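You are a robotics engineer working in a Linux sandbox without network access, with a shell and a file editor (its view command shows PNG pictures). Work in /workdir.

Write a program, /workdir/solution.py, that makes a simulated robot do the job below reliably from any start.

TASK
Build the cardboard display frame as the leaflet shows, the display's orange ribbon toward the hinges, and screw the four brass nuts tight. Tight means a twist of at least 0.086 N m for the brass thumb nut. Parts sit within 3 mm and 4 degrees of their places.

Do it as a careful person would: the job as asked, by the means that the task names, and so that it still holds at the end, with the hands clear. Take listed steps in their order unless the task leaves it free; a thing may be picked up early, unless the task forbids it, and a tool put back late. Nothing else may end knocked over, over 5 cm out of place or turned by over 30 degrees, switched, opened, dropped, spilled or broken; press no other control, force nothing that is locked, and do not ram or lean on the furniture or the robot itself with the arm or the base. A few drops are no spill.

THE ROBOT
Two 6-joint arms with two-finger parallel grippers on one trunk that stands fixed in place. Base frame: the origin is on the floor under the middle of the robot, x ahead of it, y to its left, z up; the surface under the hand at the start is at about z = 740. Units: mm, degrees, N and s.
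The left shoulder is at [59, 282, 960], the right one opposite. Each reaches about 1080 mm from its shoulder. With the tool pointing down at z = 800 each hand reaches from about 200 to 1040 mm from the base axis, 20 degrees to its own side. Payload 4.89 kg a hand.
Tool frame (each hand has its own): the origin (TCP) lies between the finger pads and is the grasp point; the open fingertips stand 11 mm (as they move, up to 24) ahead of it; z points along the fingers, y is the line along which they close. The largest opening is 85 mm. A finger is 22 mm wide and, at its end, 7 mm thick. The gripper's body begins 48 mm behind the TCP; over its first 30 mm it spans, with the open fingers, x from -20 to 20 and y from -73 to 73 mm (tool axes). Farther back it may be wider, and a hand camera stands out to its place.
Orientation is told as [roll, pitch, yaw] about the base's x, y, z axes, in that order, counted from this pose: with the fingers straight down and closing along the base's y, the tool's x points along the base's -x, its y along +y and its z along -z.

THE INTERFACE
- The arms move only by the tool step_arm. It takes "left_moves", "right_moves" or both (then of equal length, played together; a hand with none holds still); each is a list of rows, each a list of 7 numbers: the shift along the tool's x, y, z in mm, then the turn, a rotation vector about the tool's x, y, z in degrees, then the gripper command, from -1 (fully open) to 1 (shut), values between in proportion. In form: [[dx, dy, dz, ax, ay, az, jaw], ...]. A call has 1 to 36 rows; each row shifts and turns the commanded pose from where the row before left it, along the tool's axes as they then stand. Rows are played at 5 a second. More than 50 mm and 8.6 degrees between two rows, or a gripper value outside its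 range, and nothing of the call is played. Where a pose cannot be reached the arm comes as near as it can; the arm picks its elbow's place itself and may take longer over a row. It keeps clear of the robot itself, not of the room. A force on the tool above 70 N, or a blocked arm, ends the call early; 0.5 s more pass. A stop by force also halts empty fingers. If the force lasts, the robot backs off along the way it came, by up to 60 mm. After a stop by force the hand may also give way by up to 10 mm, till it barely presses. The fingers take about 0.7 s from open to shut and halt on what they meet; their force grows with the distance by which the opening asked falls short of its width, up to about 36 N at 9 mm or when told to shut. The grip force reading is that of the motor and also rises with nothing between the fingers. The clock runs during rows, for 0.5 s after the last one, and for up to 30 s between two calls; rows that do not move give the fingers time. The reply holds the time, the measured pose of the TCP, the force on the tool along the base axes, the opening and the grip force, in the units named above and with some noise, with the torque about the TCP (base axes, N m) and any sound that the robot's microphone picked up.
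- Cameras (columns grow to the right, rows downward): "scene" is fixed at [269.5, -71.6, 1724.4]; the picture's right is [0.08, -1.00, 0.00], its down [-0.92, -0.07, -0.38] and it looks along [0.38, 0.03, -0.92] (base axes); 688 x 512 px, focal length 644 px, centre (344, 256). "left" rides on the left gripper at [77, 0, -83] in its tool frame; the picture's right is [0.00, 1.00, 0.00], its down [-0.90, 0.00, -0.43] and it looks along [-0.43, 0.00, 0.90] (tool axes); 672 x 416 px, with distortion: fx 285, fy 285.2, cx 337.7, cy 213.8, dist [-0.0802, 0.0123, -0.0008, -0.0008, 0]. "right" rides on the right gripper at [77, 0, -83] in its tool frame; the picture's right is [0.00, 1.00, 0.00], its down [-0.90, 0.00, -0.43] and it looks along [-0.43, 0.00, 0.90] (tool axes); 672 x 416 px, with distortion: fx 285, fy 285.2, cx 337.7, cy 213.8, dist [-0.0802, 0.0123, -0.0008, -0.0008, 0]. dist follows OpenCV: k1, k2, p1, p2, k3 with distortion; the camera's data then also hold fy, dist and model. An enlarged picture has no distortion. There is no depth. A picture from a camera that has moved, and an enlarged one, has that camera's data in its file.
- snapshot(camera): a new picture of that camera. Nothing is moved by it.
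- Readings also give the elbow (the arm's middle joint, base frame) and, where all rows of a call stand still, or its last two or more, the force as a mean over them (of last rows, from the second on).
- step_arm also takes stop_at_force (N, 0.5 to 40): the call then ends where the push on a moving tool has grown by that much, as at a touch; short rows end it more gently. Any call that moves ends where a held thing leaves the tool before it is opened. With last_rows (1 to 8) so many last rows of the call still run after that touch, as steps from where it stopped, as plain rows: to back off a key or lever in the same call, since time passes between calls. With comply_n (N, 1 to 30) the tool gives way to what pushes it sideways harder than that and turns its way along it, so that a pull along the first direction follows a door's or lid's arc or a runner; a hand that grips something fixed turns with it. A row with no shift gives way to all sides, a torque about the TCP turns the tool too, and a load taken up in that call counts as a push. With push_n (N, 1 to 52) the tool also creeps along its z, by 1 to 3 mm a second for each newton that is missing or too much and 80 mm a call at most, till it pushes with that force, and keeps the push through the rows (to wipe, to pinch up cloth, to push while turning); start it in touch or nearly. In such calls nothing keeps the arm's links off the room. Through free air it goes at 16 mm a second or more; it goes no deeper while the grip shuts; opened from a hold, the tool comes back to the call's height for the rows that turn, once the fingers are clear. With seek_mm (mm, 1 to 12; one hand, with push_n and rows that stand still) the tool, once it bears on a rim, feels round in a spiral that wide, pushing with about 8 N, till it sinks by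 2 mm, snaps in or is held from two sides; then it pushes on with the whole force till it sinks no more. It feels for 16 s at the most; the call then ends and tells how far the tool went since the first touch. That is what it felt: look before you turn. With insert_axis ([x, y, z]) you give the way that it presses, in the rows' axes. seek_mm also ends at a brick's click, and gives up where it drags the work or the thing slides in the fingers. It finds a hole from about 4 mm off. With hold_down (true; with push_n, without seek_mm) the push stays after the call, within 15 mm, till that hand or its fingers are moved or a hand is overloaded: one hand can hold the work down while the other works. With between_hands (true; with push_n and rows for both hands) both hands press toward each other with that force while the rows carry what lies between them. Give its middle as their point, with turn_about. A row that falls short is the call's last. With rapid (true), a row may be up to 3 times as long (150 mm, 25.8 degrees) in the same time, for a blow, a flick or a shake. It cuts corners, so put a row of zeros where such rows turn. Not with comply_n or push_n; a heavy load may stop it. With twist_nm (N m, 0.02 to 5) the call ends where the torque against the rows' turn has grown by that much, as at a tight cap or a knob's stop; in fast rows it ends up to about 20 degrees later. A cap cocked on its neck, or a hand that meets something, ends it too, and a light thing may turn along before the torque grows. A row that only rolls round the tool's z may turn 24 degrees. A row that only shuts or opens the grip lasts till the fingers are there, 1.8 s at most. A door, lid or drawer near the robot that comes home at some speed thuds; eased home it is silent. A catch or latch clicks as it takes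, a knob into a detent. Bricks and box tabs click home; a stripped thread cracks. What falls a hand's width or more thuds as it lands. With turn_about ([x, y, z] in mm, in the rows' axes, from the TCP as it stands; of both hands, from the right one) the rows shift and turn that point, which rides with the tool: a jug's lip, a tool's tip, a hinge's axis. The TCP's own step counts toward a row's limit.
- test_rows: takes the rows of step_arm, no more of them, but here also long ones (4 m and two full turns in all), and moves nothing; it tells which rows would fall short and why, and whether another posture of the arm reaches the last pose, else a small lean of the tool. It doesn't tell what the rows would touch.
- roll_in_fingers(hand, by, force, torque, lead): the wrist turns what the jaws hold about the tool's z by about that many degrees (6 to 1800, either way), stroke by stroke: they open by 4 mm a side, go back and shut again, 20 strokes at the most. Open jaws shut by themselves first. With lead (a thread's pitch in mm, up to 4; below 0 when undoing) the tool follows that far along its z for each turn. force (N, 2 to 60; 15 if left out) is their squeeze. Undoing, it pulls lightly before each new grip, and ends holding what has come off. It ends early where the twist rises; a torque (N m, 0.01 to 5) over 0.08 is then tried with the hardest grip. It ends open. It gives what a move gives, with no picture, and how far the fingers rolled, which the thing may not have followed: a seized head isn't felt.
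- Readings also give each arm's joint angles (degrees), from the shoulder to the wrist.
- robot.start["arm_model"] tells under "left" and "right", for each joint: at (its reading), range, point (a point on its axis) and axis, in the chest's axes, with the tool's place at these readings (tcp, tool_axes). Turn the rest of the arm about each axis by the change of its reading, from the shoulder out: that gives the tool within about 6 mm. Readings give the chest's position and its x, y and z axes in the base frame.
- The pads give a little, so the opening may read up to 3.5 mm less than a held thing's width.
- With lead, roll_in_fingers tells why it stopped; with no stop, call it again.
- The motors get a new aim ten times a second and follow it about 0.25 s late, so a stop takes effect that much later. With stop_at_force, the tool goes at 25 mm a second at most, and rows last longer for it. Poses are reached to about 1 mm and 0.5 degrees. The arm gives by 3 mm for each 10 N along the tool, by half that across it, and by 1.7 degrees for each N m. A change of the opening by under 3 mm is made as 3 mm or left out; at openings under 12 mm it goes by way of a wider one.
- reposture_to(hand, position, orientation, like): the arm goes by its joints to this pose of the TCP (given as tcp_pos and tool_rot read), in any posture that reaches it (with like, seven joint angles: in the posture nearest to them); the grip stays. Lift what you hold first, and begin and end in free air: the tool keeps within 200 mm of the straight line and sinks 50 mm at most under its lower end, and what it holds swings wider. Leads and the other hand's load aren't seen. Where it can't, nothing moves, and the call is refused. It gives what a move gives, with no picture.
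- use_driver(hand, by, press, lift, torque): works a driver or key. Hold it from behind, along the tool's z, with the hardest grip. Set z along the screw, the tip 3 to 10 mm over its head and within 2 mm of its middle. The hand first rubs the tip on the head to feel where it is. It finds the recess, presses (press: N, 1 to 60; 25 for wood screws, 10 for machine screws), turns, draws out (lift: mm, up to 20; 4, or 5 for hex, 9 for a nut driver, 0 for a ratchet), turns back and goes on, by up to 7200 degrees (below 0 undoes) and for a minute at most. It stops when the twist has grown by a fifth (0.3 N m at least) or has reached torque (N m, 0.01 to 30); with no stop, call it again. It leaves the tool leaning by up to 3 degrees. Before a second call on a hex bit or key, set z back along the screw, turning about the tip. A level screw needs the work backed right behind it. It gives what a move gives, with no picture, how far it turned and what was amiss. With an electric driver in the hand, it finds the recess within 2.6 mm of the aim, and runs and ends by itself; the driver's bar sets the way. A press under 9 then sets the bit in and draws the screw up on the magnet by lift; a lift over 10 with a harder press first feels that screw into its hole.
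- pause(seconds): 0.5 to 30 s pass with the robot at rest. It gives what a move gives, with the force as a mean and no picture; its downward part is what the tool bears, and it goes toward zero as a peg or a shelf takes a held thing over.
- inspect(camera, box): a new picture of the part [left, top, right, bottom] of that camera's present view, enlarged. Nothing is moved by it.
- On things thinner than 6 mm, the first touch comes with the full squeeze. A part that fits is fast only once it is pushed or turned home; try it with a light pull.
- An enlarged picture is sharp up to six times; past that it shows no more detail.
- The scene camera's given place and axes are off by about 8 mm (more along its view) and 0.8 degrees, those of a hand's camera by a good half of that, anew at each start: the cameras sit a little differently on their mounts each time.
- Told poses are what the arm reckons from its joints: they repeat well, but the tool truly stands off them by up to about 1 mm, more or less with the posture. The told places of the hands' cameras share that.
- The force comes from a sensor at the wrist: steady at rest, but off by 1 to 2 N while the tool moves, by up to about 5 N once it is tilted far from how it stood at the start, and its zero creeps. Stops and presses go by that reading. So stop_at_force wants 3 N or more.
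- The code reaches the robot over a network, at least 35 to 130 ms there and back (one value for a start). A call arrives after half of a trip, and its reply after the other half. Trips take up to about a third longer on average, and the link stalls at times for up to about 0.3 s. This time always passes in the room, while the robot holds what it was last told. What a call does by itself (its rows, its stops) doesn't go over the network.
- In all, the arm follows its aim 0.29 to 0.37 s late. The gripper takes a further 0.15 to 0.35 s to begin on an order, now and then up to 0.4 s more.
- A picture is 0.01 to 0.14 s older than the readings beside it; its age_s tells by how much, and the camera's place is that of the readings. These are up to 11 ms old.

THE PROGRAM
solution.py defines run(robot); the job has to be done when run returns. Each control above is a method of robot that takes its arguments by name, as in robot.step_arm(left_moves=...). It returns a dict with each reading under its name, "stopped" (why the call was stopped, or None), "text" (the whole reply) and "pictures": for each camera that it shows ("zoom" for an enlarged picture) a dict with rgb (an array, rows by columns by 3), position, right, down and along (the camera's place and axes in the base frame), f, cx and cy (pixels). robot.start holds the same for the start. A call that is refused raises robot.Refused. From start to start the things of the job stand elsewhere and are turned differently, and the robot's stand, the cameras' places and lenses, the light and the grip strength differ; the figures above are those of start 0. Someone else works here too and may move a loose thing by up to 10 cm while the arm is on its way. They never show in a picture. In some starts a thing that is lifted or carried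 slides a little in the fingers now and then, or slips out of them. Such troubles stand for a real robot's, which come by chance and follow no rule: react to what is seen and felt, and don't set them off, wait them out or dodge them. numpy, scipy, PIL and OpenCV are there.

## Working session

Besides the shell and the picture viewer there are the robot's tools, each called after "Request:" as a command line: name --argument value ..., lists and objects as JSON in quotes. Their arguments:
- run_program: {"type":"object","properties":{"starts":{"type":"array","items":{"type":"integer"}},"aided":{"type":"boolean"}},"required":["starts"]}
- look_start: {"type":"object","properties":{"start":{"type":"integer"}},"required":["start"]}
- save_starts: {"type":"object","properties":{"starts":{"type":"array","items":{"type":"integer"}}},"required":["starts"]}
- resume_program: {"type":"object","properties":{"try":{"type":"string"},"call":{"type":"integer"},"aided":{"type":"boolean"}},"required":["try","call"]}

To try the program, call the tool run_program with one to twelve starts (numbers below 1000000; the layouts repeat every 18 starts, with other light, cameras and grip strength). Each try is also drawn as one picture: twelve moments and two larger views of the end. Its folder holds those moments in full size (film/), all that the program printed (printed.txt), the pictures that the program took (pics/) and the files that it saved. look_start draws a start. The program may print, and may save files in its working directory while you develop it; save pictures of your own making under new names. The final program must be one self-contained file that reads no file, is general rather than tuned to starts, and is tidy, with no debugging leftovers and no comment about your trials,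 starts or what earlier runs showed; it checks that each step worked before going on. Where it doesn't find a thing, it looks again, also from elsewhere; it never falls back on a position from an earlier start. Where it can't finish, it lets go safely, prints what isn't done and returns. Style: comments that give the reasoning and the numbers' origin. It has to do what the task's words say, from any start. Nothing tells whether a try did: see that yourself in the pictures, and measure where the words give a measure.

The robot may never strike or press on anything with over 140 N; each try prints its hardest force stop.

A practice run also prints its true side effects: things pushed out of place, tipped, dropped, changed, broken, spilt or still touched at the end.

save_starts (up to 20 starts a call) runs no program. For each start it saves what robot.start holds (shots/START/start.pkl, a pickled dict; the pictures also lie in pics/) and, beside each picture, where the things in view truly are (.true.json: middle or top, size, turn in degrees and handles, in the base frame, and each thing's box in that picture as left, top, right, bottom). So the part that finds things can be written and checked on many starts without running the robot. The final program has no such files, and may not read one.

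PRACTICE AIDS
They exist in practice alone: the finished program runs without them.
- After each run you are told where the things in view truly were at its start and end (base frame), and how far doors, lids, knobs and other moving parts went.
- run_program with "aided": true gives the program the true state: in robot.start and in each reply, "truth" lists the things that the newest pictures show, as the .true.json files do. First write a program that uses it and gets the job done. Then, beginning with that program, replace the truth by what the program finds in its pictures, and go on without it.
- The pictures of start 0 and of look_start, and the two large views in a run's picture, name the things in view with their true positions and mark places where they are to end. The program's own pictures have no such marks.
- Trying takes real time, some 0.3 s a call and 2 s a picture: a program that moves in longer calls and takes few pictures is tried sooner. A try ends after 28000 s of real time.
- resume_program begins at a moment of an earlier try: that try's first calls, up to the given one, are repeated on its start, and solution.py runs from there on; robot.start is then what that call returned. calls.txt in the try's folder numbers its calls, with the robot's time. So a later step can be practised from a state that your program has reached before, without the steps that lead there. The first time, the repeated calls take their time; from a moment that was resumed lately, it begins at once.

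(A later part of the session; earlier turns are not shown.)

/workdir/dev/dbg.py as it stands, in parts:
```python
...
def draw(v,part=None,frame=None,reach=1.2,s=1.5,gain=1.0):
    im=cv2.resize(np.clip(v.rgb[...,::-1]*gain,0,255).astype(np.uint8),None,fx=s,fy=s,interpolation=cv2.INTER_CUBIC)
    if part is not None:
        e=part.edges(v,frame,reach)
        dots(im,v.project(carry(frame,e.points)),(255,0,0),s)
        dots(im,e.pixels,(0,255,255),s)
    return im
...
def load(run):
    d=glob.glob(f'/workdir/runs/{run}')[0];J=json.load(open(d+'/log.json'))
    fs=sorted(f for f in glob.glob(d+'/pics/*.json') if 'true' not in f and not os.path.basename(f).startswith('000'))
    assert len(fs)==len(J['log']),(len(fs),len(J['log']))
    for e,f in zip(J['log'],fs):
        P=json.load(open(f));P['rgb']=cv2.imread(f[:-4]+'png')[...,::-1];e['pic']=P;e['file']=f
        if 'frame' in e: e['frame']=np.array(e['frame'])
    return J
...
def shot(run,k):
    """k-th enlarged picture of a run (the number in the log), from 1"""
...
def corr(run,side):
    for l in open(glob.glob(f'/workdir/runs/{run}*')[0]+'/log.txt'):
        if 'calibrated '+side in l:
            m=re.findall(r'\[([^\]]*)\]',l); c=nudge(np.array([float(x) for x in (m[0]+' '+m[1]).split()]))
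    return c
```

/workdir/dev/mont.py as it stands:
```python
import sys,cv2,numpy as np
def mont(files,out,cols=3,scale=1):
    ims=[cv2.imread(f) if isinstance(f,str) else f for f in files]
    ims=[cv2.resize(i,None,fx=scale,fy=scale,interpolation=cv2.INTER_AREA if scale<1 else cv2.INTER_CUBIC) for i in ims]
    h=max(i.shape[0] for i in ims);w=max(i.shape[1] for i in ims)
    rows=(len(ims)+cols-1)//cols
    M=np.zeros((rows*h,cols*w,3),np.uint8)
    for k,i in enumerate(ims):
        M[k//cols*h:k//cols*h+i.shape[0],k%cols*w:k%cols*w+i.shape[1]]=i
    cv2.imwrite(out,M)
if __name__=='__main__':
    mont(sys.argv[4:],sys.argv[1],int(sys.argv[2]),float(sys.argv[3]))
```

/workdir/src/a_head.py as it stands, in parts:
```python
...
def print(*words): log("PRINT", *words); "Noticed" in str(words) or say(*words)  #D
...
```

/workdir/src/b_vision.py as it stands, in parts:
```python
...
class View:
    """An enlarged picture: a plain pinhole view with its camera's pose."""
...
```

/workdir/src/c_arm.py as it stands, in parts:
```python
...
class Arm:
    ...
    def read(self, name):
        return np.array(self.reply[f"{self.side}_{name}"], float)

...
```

```bash
cd /workdir; grep -n -v "   stop\|stroke\|joint" runs/025_start8/log.txt | cut -c1-220 | sed -n '1,4p;52,125p'
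```

```text
1:5/9 overview plate [670.89 -48.56 742.2 ] yaw -45.45 tilt 0.07
2:5/9 survey {'brown spacer': [array([465.,  17.]), array([870., -99.])], 'display': [array([753.,  21.])], 'white frame': [array([551.,  86.]), array([ 792., -177.])], 'green bezel': [array([637., 155.])]}
3:40/17 calibrated left brown spacer 8 [ 4.05  4.8  -2.41] [ 0.37 -0.1  -0.41] [447.26  16.52 755.32] yaw 131.05 tilt 0.14 [(202, 0.22), (202, 0.05), (168, 0.07), (191, 0.17), (183, 0.16), (202, 0.12), (202, 0.16), (193,
4:76/25 calibrated right brown spacer 8 [-0.76  1.33 -1.51] [-0.19 -0.03  0.32] [447.22  16.35 755.84] yaw 131.05 tilt 0.18 [(202, 0.14), (197, 0.11), (194, 0.09), (198, 0.08), (197, 0.09), (202, 0.09), (199, 0.09), (202
61:278/95    near studs [0.04 0.39 0.  ] share 0.94
62:281/98    held [-0.14 -0.07  4.93] yaw -0.01 tilt 179.65 share 0.89 w 78.0 17.4 sharp-rough [ 0.02  0.03 -0.05] [-0.04  0.02  0.01]
63:286/98    hover [[0.36, 0.99], [0.52, 0.99], [0.36, 0.69], [0.52, 0.69]]
64:287/98    lowered: touched False short -0.4 entered 9.5 [[0.43, 1.06], [0.59, 1.06], [0.43, 0.75], [0.59, 0.75]]
66:293/103 plate right [653.98 -45.03 747.11] yaw -45.22 tilt 0.00 share 0.67
67:293/103 check white frame [[-0.52, -0.42, -0.09], [-0.44, -0.42, 0.0], [-0.52, -0.58, -0.13], [-0.44, -0.58, -0.04]] True
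69:302/106 plate left [654.26 -45.3  746.41] yaw -45.25 tilt 0.01 share 0.67
70:305/107 sighted green bezel [617.18 156.48 755.32] yaw 130.02 tilt 0.05
71:308/108    over left [616.89 156.33 755.12] yaw 130.08 tilt 0.10 share 0.91 grasp [-0.    0.    5.73] yaw -0.00 tilt 180.00
72:317/109    held [ 0.53 -0.22  4.57] yaw -0.02 tilt 179.90 share 0.77 w 78.0 17.2 sharp-rough [0. 0. 0.] [0. 0. 0.]
73:322/110    near studs [0.08 0.08 0.  ] share 0.80
74:324/113    held [ 0.56 -0.04  4.43] yaw -0.10 tilt 179.83 share 0.71 w 78.0 16.9 sharp-rough [ 0.03 -0.23  0.32] [ 0.16 -0.19 -0.01]
75:328/113    hover [[0.44, -0.5], [0.51, -0.5], [0.44, -0.62], [0.5, -0.62]]
76:330/113    lowered: touched False short 0.2 entered 4.8 [[0.65, -0.28], [0.72, -0.28], [0.65, -0.41], [0.72, -0.41]]
78:336/118 plate left [654.32 -45.2  746.4 ] yaw -45.56 tilt 0.00 share 0.85
79:336/118 check green bezel [[0.0, -0.03, 0.48], [-0.01, -0.03, 0.5], [0.0, -0.0, -0.04], [-0.01, -0.0, -0.02]] True
80:340/127 overview plate [666.86 -48.31 751.41] yaw -45.97 tilt 0.07
81:340/127 spots [[687.0, -179.0], [605.0, -87.0], [613.0, -217.0], [502.0, -113.0], [977.0, 141.0]]
83:348/130 plate right [654.25 -45.21 746.94] yaw -45.55 tilt 0.00 share 0.86
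84:355/134 nut right [ 674.09 -176.94  747.3 ] yaw 0.01 tilt 0.71 share 0.87 miss 0.0 [ 674.4 -177.4  750.3]
85:358/135    over nut [ 674.1  -176.86  747.28] yaw 0.01 tilt 1.23 share 0.97 tool [ 674.09 -176.94  768.33] yaw -135.00 tilt 180.00 put lean 0.0
86:366/136    nut held [-1.4  -0.04 21.64] yaw -135.20 tilt 178.32 share 1.00 was [-0.66  0.   20.72] free [-1.94 -0.04 22.38] yaw -135.20 tilt 178.13 w 16.1 21.7
87:372/137    near studs [-0.48 -0.19  0.  ] share 1.00
88:372/138    nut held [-1.4  -0.04 21.72] yaw -135.18 tilt 177.37 share 0.93 was [-1.4  -0.04 21.64] free [-1.42 -0.03 21.76] yaw -135.17 tilt 176.88 w 16.1 21.9
90:375/138    on stud 3 touched True sunk 4.86 [-0.17 -0.39] [0.3 0.  0.5]
93:396/139    nut on stud 3 [-0.42 -1.6  27.54] yaw 45.53 tilt 1.72 share 0.97 off expected [ 0.01 -0.2   1.21]
95:400/142 plate right [653.67 -45.76 746.91] yaw -45.56 tilt 0.00 share 0.74
96:407/146 nut right [589.67 -85.33 747.95] yaw -0.08 tilt 3.88 share 0.89 miss 0.0 [590. -85. 752.]
97:410/147    over nut [589.76 -85.46 747.94] yaw -0.04 tilt 2.11 share 0.87 tool [589.67 -85.33 768.98] yaw -105.00 tilt 180.00 put lean 0.0
99:419/148    over nut [590.01 -85.62 747.94] yaw -0.06 tilt 2.95 share 0.87 tool [589.67 -85.33 768.98] yaw -165.00 tilt 180.00 put lean -5.0
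101:429/149    over nut [589.69 -85.7  747.94] yaw 0.01 tilt 1.53 share 0.97 tool [589.67 -85.33 768.98] yaw -60.00 tilt 180.00 put lean 0.0
103:433/149 PRINT Noticed: the fingers find no way to the nut.
104:433/149 TROUBLE in next_nut
105:443/158 overview plate [669.23 -48.44 744.56] yaw -45.96 tilt 0.06
106:443/158 spots [[605.0, -87.0], [613.0, -217.0], [502.0, -113.0], [977.0, 141.0]]
108:451/161 plate right [653.56 -45.7  746.95] yaw -45.58 tilt 0.00 share 0.73
109:458/165 nut right [589.49 -85.48 748.06] yaw -0.07 tilt 3.40 share 0.95 miss 0.4 [589.9 -85.3 750. ]
110:461/166    over nut [589.65 -85.75 748.04] yaw -0.05 tilt 1.91 share 0.92 tool [589.49 -85.48 769.09] yaw -105.00 tilt 180.00 put lean 0.0
112:470/167    over nut [589.66 -85.66 748.04] yaw -0.07 tilt 2.65 share 0.94 tool [589.49 -85.48 769.09] yaw -165.00 tilt 180.00 put lean -5.0
114:480/168    over nut [589.94 -85.34 748.05] yaw -0.01 tilt 2.00 share 0.98 tool [589.49 -85.48 769.09] yaw -60.00 tilt 180.00 put lean 0.0
116:484/168 PRINT Noticed: the fingers find no way to the nut.
117:484/168 TROUBLE in next_nut
118:494/177 overview plate [669.32 -48.44 744.34] yaw -45.97 tilt 0.06
119:494/177 spots [[605.0, -87.0], [613.0, -217.0], [502.0, -113.0], [977.0, 141.0]]
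121:502/180 plate right [653.42 -45.72 747.11] yaw -45.56 tilt 0.00 share 0.73
122:509/184 nut right [589.81 -85.39 747.95] yaw -0.07 tilt 3.01 share 0.95 miss 0.1 [590.3 -85.3 750.3]
123:512/185    over nut [589.77 -85.55 747.94] yaw -0.05 tilt 1.91 share 0.93 tool [589.81 -85.39 768.98] yaw -105.00 tilt 180.00 put lean 0.0
125:521/186    over nut [589.92 -85.44 747.93] yaw -0.07 tilt 2.50 share 0.93 tool [589.81 -85.39 768.98] yaw -165.00 tilt 180.00 put lean -5.0
127:530/187    over nut [589.87 -85.4  747.94] yaw -0.02 tilt 2.02 share 0.99 tool [589.81 -85.39 768.98] yaw -60.00 tilt 180.00 put lean 0.0
129:535/187 PRINT Noticed: the fingers find no way to the nut.
130:535/187 TROUBLE in next_nut
131:545/196 overview plate [669.31 -48.44 744.36] yaw -45.97 tilt 0.06
132:545/196 spots [[605.0, -87.0], [613.0, -217.0], [502.0, -113.0], [977.0, 141.0]]
134:552/199 plate right [653.54 -45.72 747.14] yaw -45.54 tilt 0.00 share 0.71
135:560/203 nut right [589.79 -85.48 747.42] yaw -0.07 tilt 3.46 share 0.95 miss 0.1 [590.3 -85.3 750.3]
136:563/204    over nut [590.09 -85.07 747.42] yaw -0.05 tilt 1.96 share 0.92 tool [589.79 -85.48 768.46] yaw -105.00 tilt 180.00 put lean 0.0
138:572/205    over nut [589.98 -85.66 747.41] yaw -0.06 tilt 2.66 share 0.94 tool [589.79 -85.48 768.46] yaw -165.00 tilt 180.00 put lean -5.0
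140:582/206    over nut [589.79 -85.44 747.42] yaw 0.00 tilt 2.21 share 0.98 tool [589.79 -85.48 768.46] yaw -60.00 tilt 180.00 put lean 0.0
142:587/206 PRINT Noticed: the fingers find no way to the nut.
143:587/206 TROUBLE in next_nut
144:597/215 overview plate [669.33 -48.43 744.31] yaw -45.98 tilt 0.06
145:597/215 spots [[605.0, -87.0], [613.0, -217.0], [502.0, -113.0], [977.0, 141.0]]
147:604/218 plate right [653.59 -45.93 746.94] yaw -45.53 tilt 0.00 share 0.70
148:611/222 nut right [589.97 -85.45 747.28] yaw -0.07 tilt 3.44 share 0.96 miss 0.1 [590.3 -85.3 750.3]
149:614/223    over nut [589.95 -85.06 747.27] yaw -0.04 tilt 1.99 share 0.92 tool [589.97 -85.45 768.31] yaw -105.00 tilt 180.00 put lean 0.0
151:622/224    over nut [590.15 -85.46 747.27] yaw -0.06 tilt 2.64 share 0.96 tool [589.97 -85.45 768.31] yaw -165.00 tilt 180.00 put lean -5.0
153:632/225    over nut [589.9  -85.2  747.28] yaw 0.01 tilt 2.32 share 0.99 tool [589.97 -85.45 768.31] yaw -60.00 tilt 180.00 put lean 0.0
155:636/225 PRINT Noticed: the fingers find no way to the nut.
156:636/225 TROUBLE in next_nut
157:646/234 overview plate [669.31 -48.44 744.35] yaw -45.97 tilt 0.06
158:646/234 spots [[605.0, -87.0], [613.0, -217.0], [502.0, -113.0], [977.0, 141.0]]
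160:654/237 plate right [653.65 -45.67 747.03] yaw -45.56 tilt 0.00 share 0.73
161:660/241 nut right [589.59 -85.53 748.11] yaw -0.06 tilt 3.15 share 0.96 miss 0.1 [590.3 -85.3 750.3]
162:664/242    over nut [589.98 -85.56 748.09] yaw -0.04 tilt 1.85 share 0.92 tool [589.59 -85.53 769.14] yaw -105.00 tilt 180.00 put lean 0.0
```

```bash
cd /workdir && for s in 2 15; do echo == $s; grep "calibrated\|PRINT\|lowered\|check\|near studs\|on stud\|nut held\|final\|SOUND\|lay anew" runs/025_start$s/log.txt | cut -c1-200; done
```

```text
== 2
41/17 calibrated left brown spacer 8 [ 3.72  2.18 -7.09] [0.32 0.17 0.03] [461.26 -44.04 755.75] yaw 132.64 tilt 0.06 [(202, 0.06), (202, 0.03), (193, 0.05), (195, 0.09), (189, 0.05), (202, 0.07), (20
76/25 calibrated right brown spacer 8 [-3.45 -2.74  3.03] [ 0.1  -0.24  0.27] [460.97 -43.56 755.96] yaw 132.69 tilt 0.12 [(202, 0.13), (202, 0.05), (174, 0.09), (191, 0.05), (199, 0.09), (202, 0.08),
99/32    near studs [ 0.   -0.28  0.  ] share 0.82
108/35    lowered: touched False short -0.2 entered 20.6 [[0.32, 0.08], [0.35, 0.08], [0.32, 0.03], [0.35, 0.03]]
114/40 check brown spacer [[-0.23, 0.1, -0.51], [-0.12, 0.1, -0.35], [-0.23, -0.11, 0.15], [-0.13, -0.11, 0.31]] True
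135/47    near studs [ 0.09 -0.03  0.  ] share 0.92
144/50    lowered: touched False short -0.2 entered 17.0 [[0.17, 0.23], [0.27, 0.22], [0.17, 0.04], [0.27, 0.04]]
150/55 check brown spacer [[-0.02, -0.1, -0.54], [-0.19, -0.1, -0.4], [-0.02, 0.24, 0.08], [-0.19, 0.24, 0.22]] True
170/62    near studs [ 0.01 -0.1   0.  ] share 0.92
180/65    lowered: touched True short 1.5 entered 25.0 [[-0.31, 0.61], [-0.16, 0.61], [-0.31, 0.23], [-0.16, 0.23]]
185/68    lowered: touched False short 1.3 entered 25.2 [[-0.25, 0.08], [-0.09, 0.08], [-0.25, -0.31], [-0.1, -0.31]]
191/73 check display [[0.31, -0.39, -0.26], [0.14, -0.39, -0.15], [0.31, 0.02, -0.5], [0.14, 0.02, -0.4]] True
213/80    near studs [0.07 0.33 0.  ] share 0.92
222/83    lowered: touched False short -1.0 entered 14.1 [[-0.2, 0.16], [-0.19, 0.16], [-0.2, 0.14], [-0.19, 0.14]]
228/88 check white frame [[-0.3, 0.28, -0.24], [-0.12, 0.28, -0.13], [-0.31, -0.08, -0.03], [-0.12, -0.08, 0.07]] True
249/95    near studs [-0.28 -0.18  0.  ] share 0.92
258/98    lowered: touched False short 0.0 entered 10.2 [[0.65, -0.68], [0.33, -0.68], [0.65, -0.04], [0.33, -0.04]]
264/103 check white frame [[-0.27, 0.38, -0.31], [-0.16, 0.38, -0.09], [-0.27, 0.16, -0.07], [-0.16, 0.16, 0.15]] True
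293/110    near studs [-0.29 -0.23  0.  ] share 0.96
301/113    lowered: touched False short -0.4 entered 6.3 [[0.16, 0.07], [0.38, 0.07], [0.16, -0.36], [0.38, -0.36]]
307/118 check green bezel [[-0.0, -0.03, 0.09], [-0.02, -0.03, 0.26], [-0.0, 0.01, -0.15], [-0.02, 0.01, 0.01]] True
331/135 PRINT Noticed: the nut is no longer where it was seen.
370/153    nut held [-0.6   0.03 21.94] yaw 165.07 tilt 177.86 share 0.98 was [ 0.36  0.   20.88] free [-1.18  0.05 22.65] yaw 165.07 tilt 177.91 w 16.1 18.4
378/154    near studs [0.63 0.   0.  ] share 1.00
378/155    nut held [-0.73 -0.01 22.08] yaw 165.07 tilt 178.00 share 0.96 was [-0.6   0.03 21.94] free [-0.8  -0.01 22.17] yaw 165.07 tilt 178.05 w 16.1 19.1
382/155    on stud 3 touched True sunk 4.39 [-0.23 -0.4 ] [ 0.1 -0.7  1.1]
403/156    nut on stud 3 [ 1.58  0.15 29.58] yaw 42.81 tilt 1.43 share 0.98 off expected [-0.64 -0.51  3.17]
427/165    nut held [-1.12  0.02 24.17] yaw -150.41 tilt 178.06 share 1.00 was [-0.09  0.   23.17] free [-1.7   0.05 24.9 ] yaw -150.41 tilt 178.03 w 16.1 17.7
432/166    near studs [-0.43  0.15  0.  ] share 1.00
432/167    nut held [-1.53 -0.01 24.62] yaw -150.41 tilt 178.58 share 0.99 was [-1.12  0.02 24.17] free [-1.81 -0.   24.96] yaw -150.42 tilt 178.86 w 16.1 17.7
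436/167    on stud 2 touched True sunk 5.34 [-0.3 -0.2] [ 0.3 -0.7  0.5]
457/168    nut on stud 2 [-1.16 -0.59 27.91] yaw 43.41 tilt 1.85 share 0.98 off expected [-0.2  -0.1   1.05]
481/177    nut held [-0.57  0.01 21.92] yaw -120.10 tilt 178.14 share 1.00 was [ 0.16  0.   21.09] free [-1.03  0.03 22.48] yaw -120.10 tilt 178.16 w 16.1 17.9
486/178    near studs [-0.67  0.35  0.  ] share 1.00
486/179    nut held [-0.23 -0.02 21.38] yaw -120.11 tilt 179.36 share 0.90 was [-0.57  0.01 21.92] free [ 0.02 -0.03 21.04] yaw -120.11 tilt 179.57 w 16.1 18.5
490/179    on stud 0 touched True sunk 4.05 [ 1.11 -0.33] [ 0.7 -0.5  0.9]
511/180    nut on stud 0 [-0.32  0.16 27.99] yaw 43.86 tilt 1.46 share 0.96 off expected [ 0.06 -0.09 -0.35]
525/184 PRINT Noticed: no nut lies where one seemed to be.
565/202    nut held [-0.93  0.03 21.26] yaw 165.35 tilt 178.36 share 1.00 was [ 0.18  0.   20.19] free [-1.48  0.06 21.93] yaw 165.36 tilt 178.37 w 16.1 18.3
572/203    near studs [-0.26  0.23  0.  ] share 1.00
572/204    nut held [-0.98 -0.02 21.33] yaw 165.35 tilt 177.85 share 0.93 was [-0.93  0.03 21.26] free [-1.03 -0.02 21.39] yaw 165.34 tilt 177.61 w 16.1 18.5
576/204    on stud 1 touched True sunk 4.65 [-0.36 -0.29] [ 0.  -1.1  1.3]
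597/205    nut on stud 1 [-0.34 -0.62 28.29] yaw 43.74 tilt 1.77 share 0.93 off expected [-0.27 -0.03  0.84]
619/212    nut on stud 0 [-0.57 -0.11 29.11] yaw 44.00 tilt 1.67 share 0.94 off expected [-0.49  0.32  2.11]
699/212    final ['fingers rolled: 36.0', 'strokes: 2', 'stopped: the twist at the wrist rose to the torque asked for']
708/216    nut on stud 0 [-0.08 -0.1  26.17] yaw 44.03 tilt 1.45 share 0.96 off expected [-0.13 -0.01 -0.83]
713/220    nut on stud 1 [-0.32  0.14 28.31] yaw 44.01 tilt 1.96 share 0.92 off expected [-0.13  0.32  1.31]
790/220    final ['fingers rolled: 0.0', 'strokes: 2', 'stopped: the twist at the wrist rose to the torque asked for']
800/224    nut on stud 1 [-0.08  0.   26.3 ] yaw 44.04 tilt 1.87 share 0.96 off expected [-0.06  0.06 -0.7 ]
825/231    nut on stud 2 [ 0.04  0.26 27.61] yaw 44.04 tilt 1.63 share 0.89 off expected [0.21 0.16 0.61]
910/231    final ['fingers rolled: 18.0', 'strokes: 2', 'stopped: the twist at the wrist rose to the torque asked for']
918/235    nut on stud 2 [-0.1  -0.29 25.52] yaw 44.13 tilt 0.92 share 0.89 off expected [-0.27 -0.14 -1.48]
923/239    nut on stud 3 [ 0.25 -0.21 27.63] yaw 44.10 tilt 1.51 share 0.96 off expected [ 0.03 -0.32  0.63]
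1028/239    final ['fingers rolled: 360.0', 'strokes: 4']
1039/243    nut on stud 3 [ 0.06 -0.15 25.15] yaw 44.15 tilt 0.69 share 0.84 off expected [-0.07 -0.15 -1.85]
1069/243    final ['fingers rolled: 8.0', 'strokes: 2', 'stopped: the twist at the wrist rose to the torque asked for']
1078/247    nut on stud 3 [ 0.11 -0.16 25.27] yaw 44.18 tilt 0.63 share 0.88 off expected [-0.03 -0.19 -1.73]
1088/247 PRINT The frame is built and its four nuts are tight.
== 15
40/17 calibrated left brown spacer 8 [-4.31 -2.85  0.47] [-0.18 -0.05  0.16] [519.27  86.41 755.48] yaw 130.55 tilt 0.15 [(202, 0.12), (202, 0.09), (197, 0.07), (198, 0.09), (199, 0.09), (202, 0.1), (
76/25 calibrated right brown spacer 8 [0.04 5.72 4.02] [ 0.69 -0.45  0.36] [518.56  87.   755.9 ] yaw 130.55 tilt 0.11 [(202, 0.19), (202, 0.03), (179, 0.07), (164, 0.08), (191, 0.1), (202, 0.09), (20
104/34    near studs [-0.34  0.38  0.  ] share 0.92
113/37    lowered: touched False short 0.1 entered 20.5 [[-0.35, 0.88], [0.1, 0.88], [-0.36, -0.02], [0.1, -0.02]]
118/42 check brown spacer [[0.33, -0.36, -0.78], [0.14, -0.36, -0.94], [0.33, 0.02, -0.02], [0.14, 0.02, -0.18]] True
147/49    near studs [0.14 0.05 0.  ] share 1.00
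156/52    lowered: touched False short 0.4 entered 16.8 [[-0.57, -0.66], [-0.51, -0.66], [-0.57, -0.78], [-0.51, -0.78]]
161/57 check brown spacer [[0.33, 0.67, 0.23], [0.62, 0.67, -0.02], [0.32, 0.08, 0.02], [0.62, 0.08, -0.23]] True
223/68    near studs [ 0.03 -0.05  0.  ] share 0.92
232/71    lowered: touched False short 1.0 entered 25.5 [[-0.16, -0.0], [-0.1, -0.0], [-0.16, -0.14], [-0.1, -0.14]]
237/76 check display [[0.06, -0.14, -0.87], [0.0, -0.14, -0.97], [0.06, -0.01, -0.5], [0.0, -0.01, -0.6]] True
267/83    near studs [0.28 0.17 0.  ] share 1.00
276/86    lowered: touched False short 0.2 entered 13.1 [[-0.27, -0.34], [-0.24, -0.34], [-0.27, -0.4], [-0.24, -0.4]]
282/91 check white frame [[0.2, 0.19, -0.01], [0.3, 0.19, -0.16], [0.2, 0.0, 0.05], [0.3, 0.0, -0.1]] True
311/98    near studs [ 0.05  0.04 -0.  ] share 0.98
319/101    lowered: touched False short 0.8 entered 10.3 [[-0.33, -0.33], [-0.13, -0.33], [-0.33, -0.71], [-0.13, -0.71]]
324/106 check white frame [[0.25, 0.18, -0.59], [0.31, 0.18, -0.71], [0.24, 0.05, 0.14], [0.31, 0.05, 0.02]] True
349/113    near studs [-0.2   0.06  0.  ] share 0.94
357/116    lowered: touched False short -0.2 entered 6.3 [[-0.02, -0.13], [0.07, -0.13], [-0.02, -0.31], [0.07, -0.31]]
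362/121 check green bezel [[0.01, 0.01, -0.12], [0.03, 0.01, -0.2], [0.01, -0.04, 0.05], [0.03, -0.04, -0.03]] True
394/139    nut held [-1.53 -0.03 21.39] yaw -104.94 tilt 178.14 share 0.98 was [-0.91  0.   20.62] free [-2.06  0.01 22.14] yaw -104.93 tilt 178.00 w 15.6 19.1
399/140    near studs [-0.21 -0.04  0.  ] share 1.00
399/141    nut held [-1.71 -0.06 21.71] yaw -104.92 tilt 177.44 share 0.96 was [-1.53 -0.03 21.39] free [-1.89 -0.06 21.97] yaw -104.92 tilt 177.14 w 15.6 19.7
403/141    on stud 3 touched True sunk 4.37 [0.02 0.39] [-0.1  0.   1.1]
423/142    nut on stud 3 [ 0.17 -0.65 27.98] yaw 46.76 tilt 2.30 share 0.91 off expected [-0.23 -0.62  1.15]
446/151    nut held [-5.69  0.06 24.46] yaw 179.67 tilt 40.55 share 0.80 was [-5.57  0.   24.43] free [-5.64  0.2  24.53] yaw 179.62 tilt 39.61 w 16.1 18.8
446/151    lay anew [611.99 -87.88 769.61] yaw 180.00 tilt 155.00 nut [627.48 -87.82 749.85] yaw 0.60 tilt 114.46
481/160    nut held [-0.31 -0.07 22.87] yaw 0.45 tilt 113.69 share 0.89 was [-0.26  0.   22.5 ] free [-0.44 -0.07 23.06] yaw 0.45 tilt 113.55 w 15.6 19.4
481/160    lay anew [ 631.09 -102.83  765.48] yaw -0.50 tilt 130.00 nut [ 648.41 -102.91  750.54] yaw -0.69 tilt 16.31
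519/169    nut held [-0.48  0.   21.64] yaw 165.30 tilt 178.13 share 1.00 was [ 0.32  0.   20.68] free [-1.01  0.01 22.41] yaw 165.30 tilt 177.98 w 16.1 19.0
526/170    near studs [-0.58 -0.29  0.  ] share 1.00
526/171    nut held [-0.69 -0.06 21.94] yaw 165.30 tilt 178.04 share 1.00 was [-0.48  0.   21.64] free [-0.86 -0.05 22.19] yaw 165.30 tilt 178.03 w 16.1 19.5
529/171    on stud 2 touched True sunk 4.77 [-0.83  0.36] [-0.4 -0.3  0.1]
549/172    nut on stud 2 [-0.19 -0.87 28.41] yaw 47.37 tilt 2.10 share 0.91 off expected [ 0.36 -1.03  1.87]
573/181    nut held [-0.85 -0.01 21.22] yaw -105.04 tilt 178.34 share 1.00 was [-0.14  0.   20.42] free [-1.24 -0.   21.76] yaw -105.04 tilt 178.25 w 16.1 20.1
578/182    near studs [0.25 0.6  0.  ] share 1.00
578/183    nut held [-0.68 -0.08 20.88] yaw -105.04 tilt 178.69 share 0.87 was [-0.85 -0.01 21.22] free [-0.45 -0.08 20.57] yaw -105.05 tilt 178.93 w 16.1 20.8
580/183    on stud 0 touched True sunk 4.03 [ 0.75 -0.25] [-0.5 -0.4  0.2]
601/184    nut on stud 0 [ 1.09  0.5  27.98] yaw 48.23 tilt 2.62 share 0.91 off expected [-0.23 -0.33  0.6 ]
627/193    nut held [-0.4  -0.02 23.22] yaw 149.89 tilt 177.76 share 0.90 was [ 0.67  0.   22.14] free [-1.04 -0.01 24.13] yaw 149.87 tilt 176.71 w 16.1 20.9
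634/194    near studs [0.1  0.12 0.  ] share 1.00
634/195    nut held [-0.48 -0.09 23.37] yaw 149.88 tilt 177.31 share 0.92 was [-0.4  -0.02 23.22] free [-0.57 -0.09 23.51] yaw 149.87 tilt 177.08 w 16.1 20.6
637/195    on stud 1 touched True sunk 4.78 [ 0.41 -0.42] [-0.9 -0.2  1. ]
658/196    nut on stud 1 [ 1.36  0.07 28.98] yaw 48.48 tilt 1.74 share 0.91 off expected [-0.42 -0.67  2.87]
679/203    nut on stud 0 [-0.6   0.38 29.31] yaw 48.06 tilt 2.11 share 0.92 off expected [-0.12  0.71  2.31]
756/203    final ['fingers rolled: 1.0', 'strokes: 2', 'stopped: the twist at the wrist rose to the torque asked for']
765/207    nut on stud 0 [-0.13  0.34 26.14] yaw 48.50 tilt 1.88 share 0.88 off expected [ 0.17  0.32 -0.86]
769/211    nut on stud 1 [-0.53  0.53 29.07] yaw 48.54 tilt 1.89 share 0.93 off expected [0.04 0.74 2.07]
847/211    final ['fingers rolled: 38.0', 'strokes: 2', 'stopped: the twist at the wrist rose to the torque asked for']
856/215    nut on stud 1 [-0.14  0.68 26.22] yaw 49.42 tilt 1.42 share 0.91 off expected [ 0.42  0.54 -0.78]
881/222    nut on stud 2 [-0.04  0.73 27.33] yaw 49.28 tilt 1.69 share 0.97 off expected [0.53 0.51 0.33]
962/222    final ['fingers rolled: 16.0', 'strokes: 2', 'stopped: the twist at the wrist rose to the torque asked for']
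971/226    nut on stud 2 [-0.41  0.66 24.62] yaw 50.21 tilt 1.45 share 0.97 off expected [ 0.24  0.74 -2.38]
976/230    nut on stud 3 [-0.    0.32 27.26] yaw 50.20 tilt 1.37 share 0.97 off expected [0.25 0.21 0.26]
1056/230    final ['fingers rolled: 37.0', 'strokes: 2', 'stopped: the twist at the wrist rose to the torque asked for']
1066/234    nut on stud 3 [-0.28  0.56 24.61] yaw 50.55 tilt 1.09 share 0.93 off expected [ 0.25  0.57 -2.39]
1077/234 PRINT The frame is built and its four nuts are tight.
```

```bash
cd /workdir && sed -n '96,103p' runs/025_start8/log.txt | cut -c1-250; cat > /tmp/a.py <<'EOF'
exec(open('/workdir/dev/dbg.py').read())
run='025_start8';c=corr(run,'right')
ims=[draw(View(shot(run,k),c),s=1.0) for k in (143,144,145,147,148,149)]
mont(ims,'view/a.png',2)
EOF
python /tmp/a.py; python - <<'EOF'
import json,glob
for s in range(18):
    J=json.load(open(glob.glob(f'/workdir/shots/{s}/pics/*scene*.true.json')[0]))['things']
    import numpy as np
    pl=[t for t in J if t['name']=='oak back plate'][0];y=np.radians(pl['yaw']);R=np.array([[np.cos(y),np.sin(y)],[-np.sin(y),np.cos(y)]]);c=np.array(pl['centre'][:2])-8*R[1]
    f=lambda t:(R@(np.array(t['centre'][:2])-c)).round().astype(int).tolist()
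    print(s,[(f(t),t['size'],round(t['yaw']-pl['yaw'])) for t in J if 'peg' in t['name']],[f(t)+[int(t['centre'][2])]+([t['tilt']] if t['tilt'] else []) for t in J if 'nut' in t['name']])
EOF
```

```text
407/146 nut right [589.67 -85.33 747.95] yaw -0.08 tilt 3.88 share 0.89 miss 0.0 [590. -85. 752.]
410/147    over nut [589.76 -85.46 747.94] yaw -0.04 tilt 2.11 share 0.87 tool [589.67 -85.33 768.98] yaw -105.00 tilt 180.00 put lean 0.0
412/147    stop right 414.0 stopped in row 7 (right hand): the force on the tool changed by as much as was asked; the commanded pose now l [0.5 0.2 0.5]
419/148    over nut [590.01 -85.62 747.94] yaw -0.06 tilt 2.95 share 0.87 tool [589.67 -85.33 768.98] yaw -165.00 tilt 180.00 put lean -5.0
420/148    stop right 422.3 stopped in row 7 (right hand): the force on the tool changed by as much as was asked; the commanded pose now l [0.5 0.2 0.7]
429/149    over nut [589.69 -85.7  747.94] yaw 0.01 tilt 1.53 share 0.97 tool [589.67 -85.33 768.98] yaw -60.00 tilt 180.00 put lean 0.0
430/149    stop right 431.8 stopped in row 7 (right hand): the force on the tool changed by as much as was asked; the commanded pose now l [ 0.5 -0.2  1.2]
433/149 PRINT Noticed: the fingers find no way to the nut.
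0 [([8, -79], [152.0, 28.0, 14.0], 1)] [[-259, 163, 746], [60, -165, 746], [158, -61, 746], [43, 145, 746]]
1 [([-32, -97], [152.0, 28.0, 14.0], -17)] [[30, 100, 746], [-21, -137, 746], [-75, -158, 746], [-7, 151, 746]]
2 [([-21, -101], [152.0, 28.0, 14.0], 3)] [[48, -88, 754], [117, -160, 746], [104, -124, 746], [-82, -160, 746]]
3 [([4, -89], [152.0, 28.0, 14.0], -2)] [[12, -147, 746], [128, 164, 746], [105, -140, 746], [119, -182, 746]]
4 [] [[-37, -168, 746], [-140, -184, 746], [205, -83, 746], [169, -172, 746]]
5 [] [[-223, -182, 746], [185, -174, 746], [98, -129, 748, 49], [246, 120, 746]]
6 [([4, -96], [152.0, 28.0, 14.0], 7)] [[117, -153, 746], [-58, -154, 746], [-24, -146, 746], [-32, -195, 746]]
7 [([-12, -95], [152.0, 28.0, 14.0], -8)] [[30, -158, 746], [97, -153, 746], [-100, -164, 746], [-56, -166, 746]]
8 [] [[107, -79, 746], [82, -159, 746], [-18, -73, 746], [-71, -165, 746]]
9 [([-15, -93], [152.0, 28.0, 14.0], -9)] [[77, -150, 746], [130, -167, 746], [32, -173, 746], [-57, -166, 746]]
10 [([0, -94], [152.0, 28.0, 14.0], 0)] [[117, 146, 746], [-75, -152, 746], [18, -169, 746], [-25, -150, 746]]
11 [([-13, -132], [152.0, 28.0, 14.0], 12)] [[-150, 180, 746], [120, 167, 746], [27, -119, 754], [167, -123, 746]]
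12 [] [[174, -139, 746], [222, -71, 746], [-7, -181, 746], [109, -101, 746]]
13 [([-14, -117], [152.0, 28.0, 14.0], -7)] [[151, -224, 746], [178, 139, 746], [-120, -188, 746], [-24, -204, 746]]
14 [] [[67, -97, 754], [140, 136, 746], [38, -187, 746], [122, -143, 746]]
15 [([-6, -104], [152.0, 28.0, 14.0], 4)] [[183, -148, 746], [-34, -202, 746], [32, -170, 746], [27, -144, 746, 180]]
16 [([11, -109], [152.0, 28.0, 14.0], 1)] [[-122, -174, 746], [-25, -162, 746], [193, 108, 746], [-69, -78, 746]]
17 [([-12, -72], [152.0, 28.0, 14.0], -1)] [[28, 176, 746], [-81, -114, 746], [26, -177, 746], [112, -99, 746]]
```

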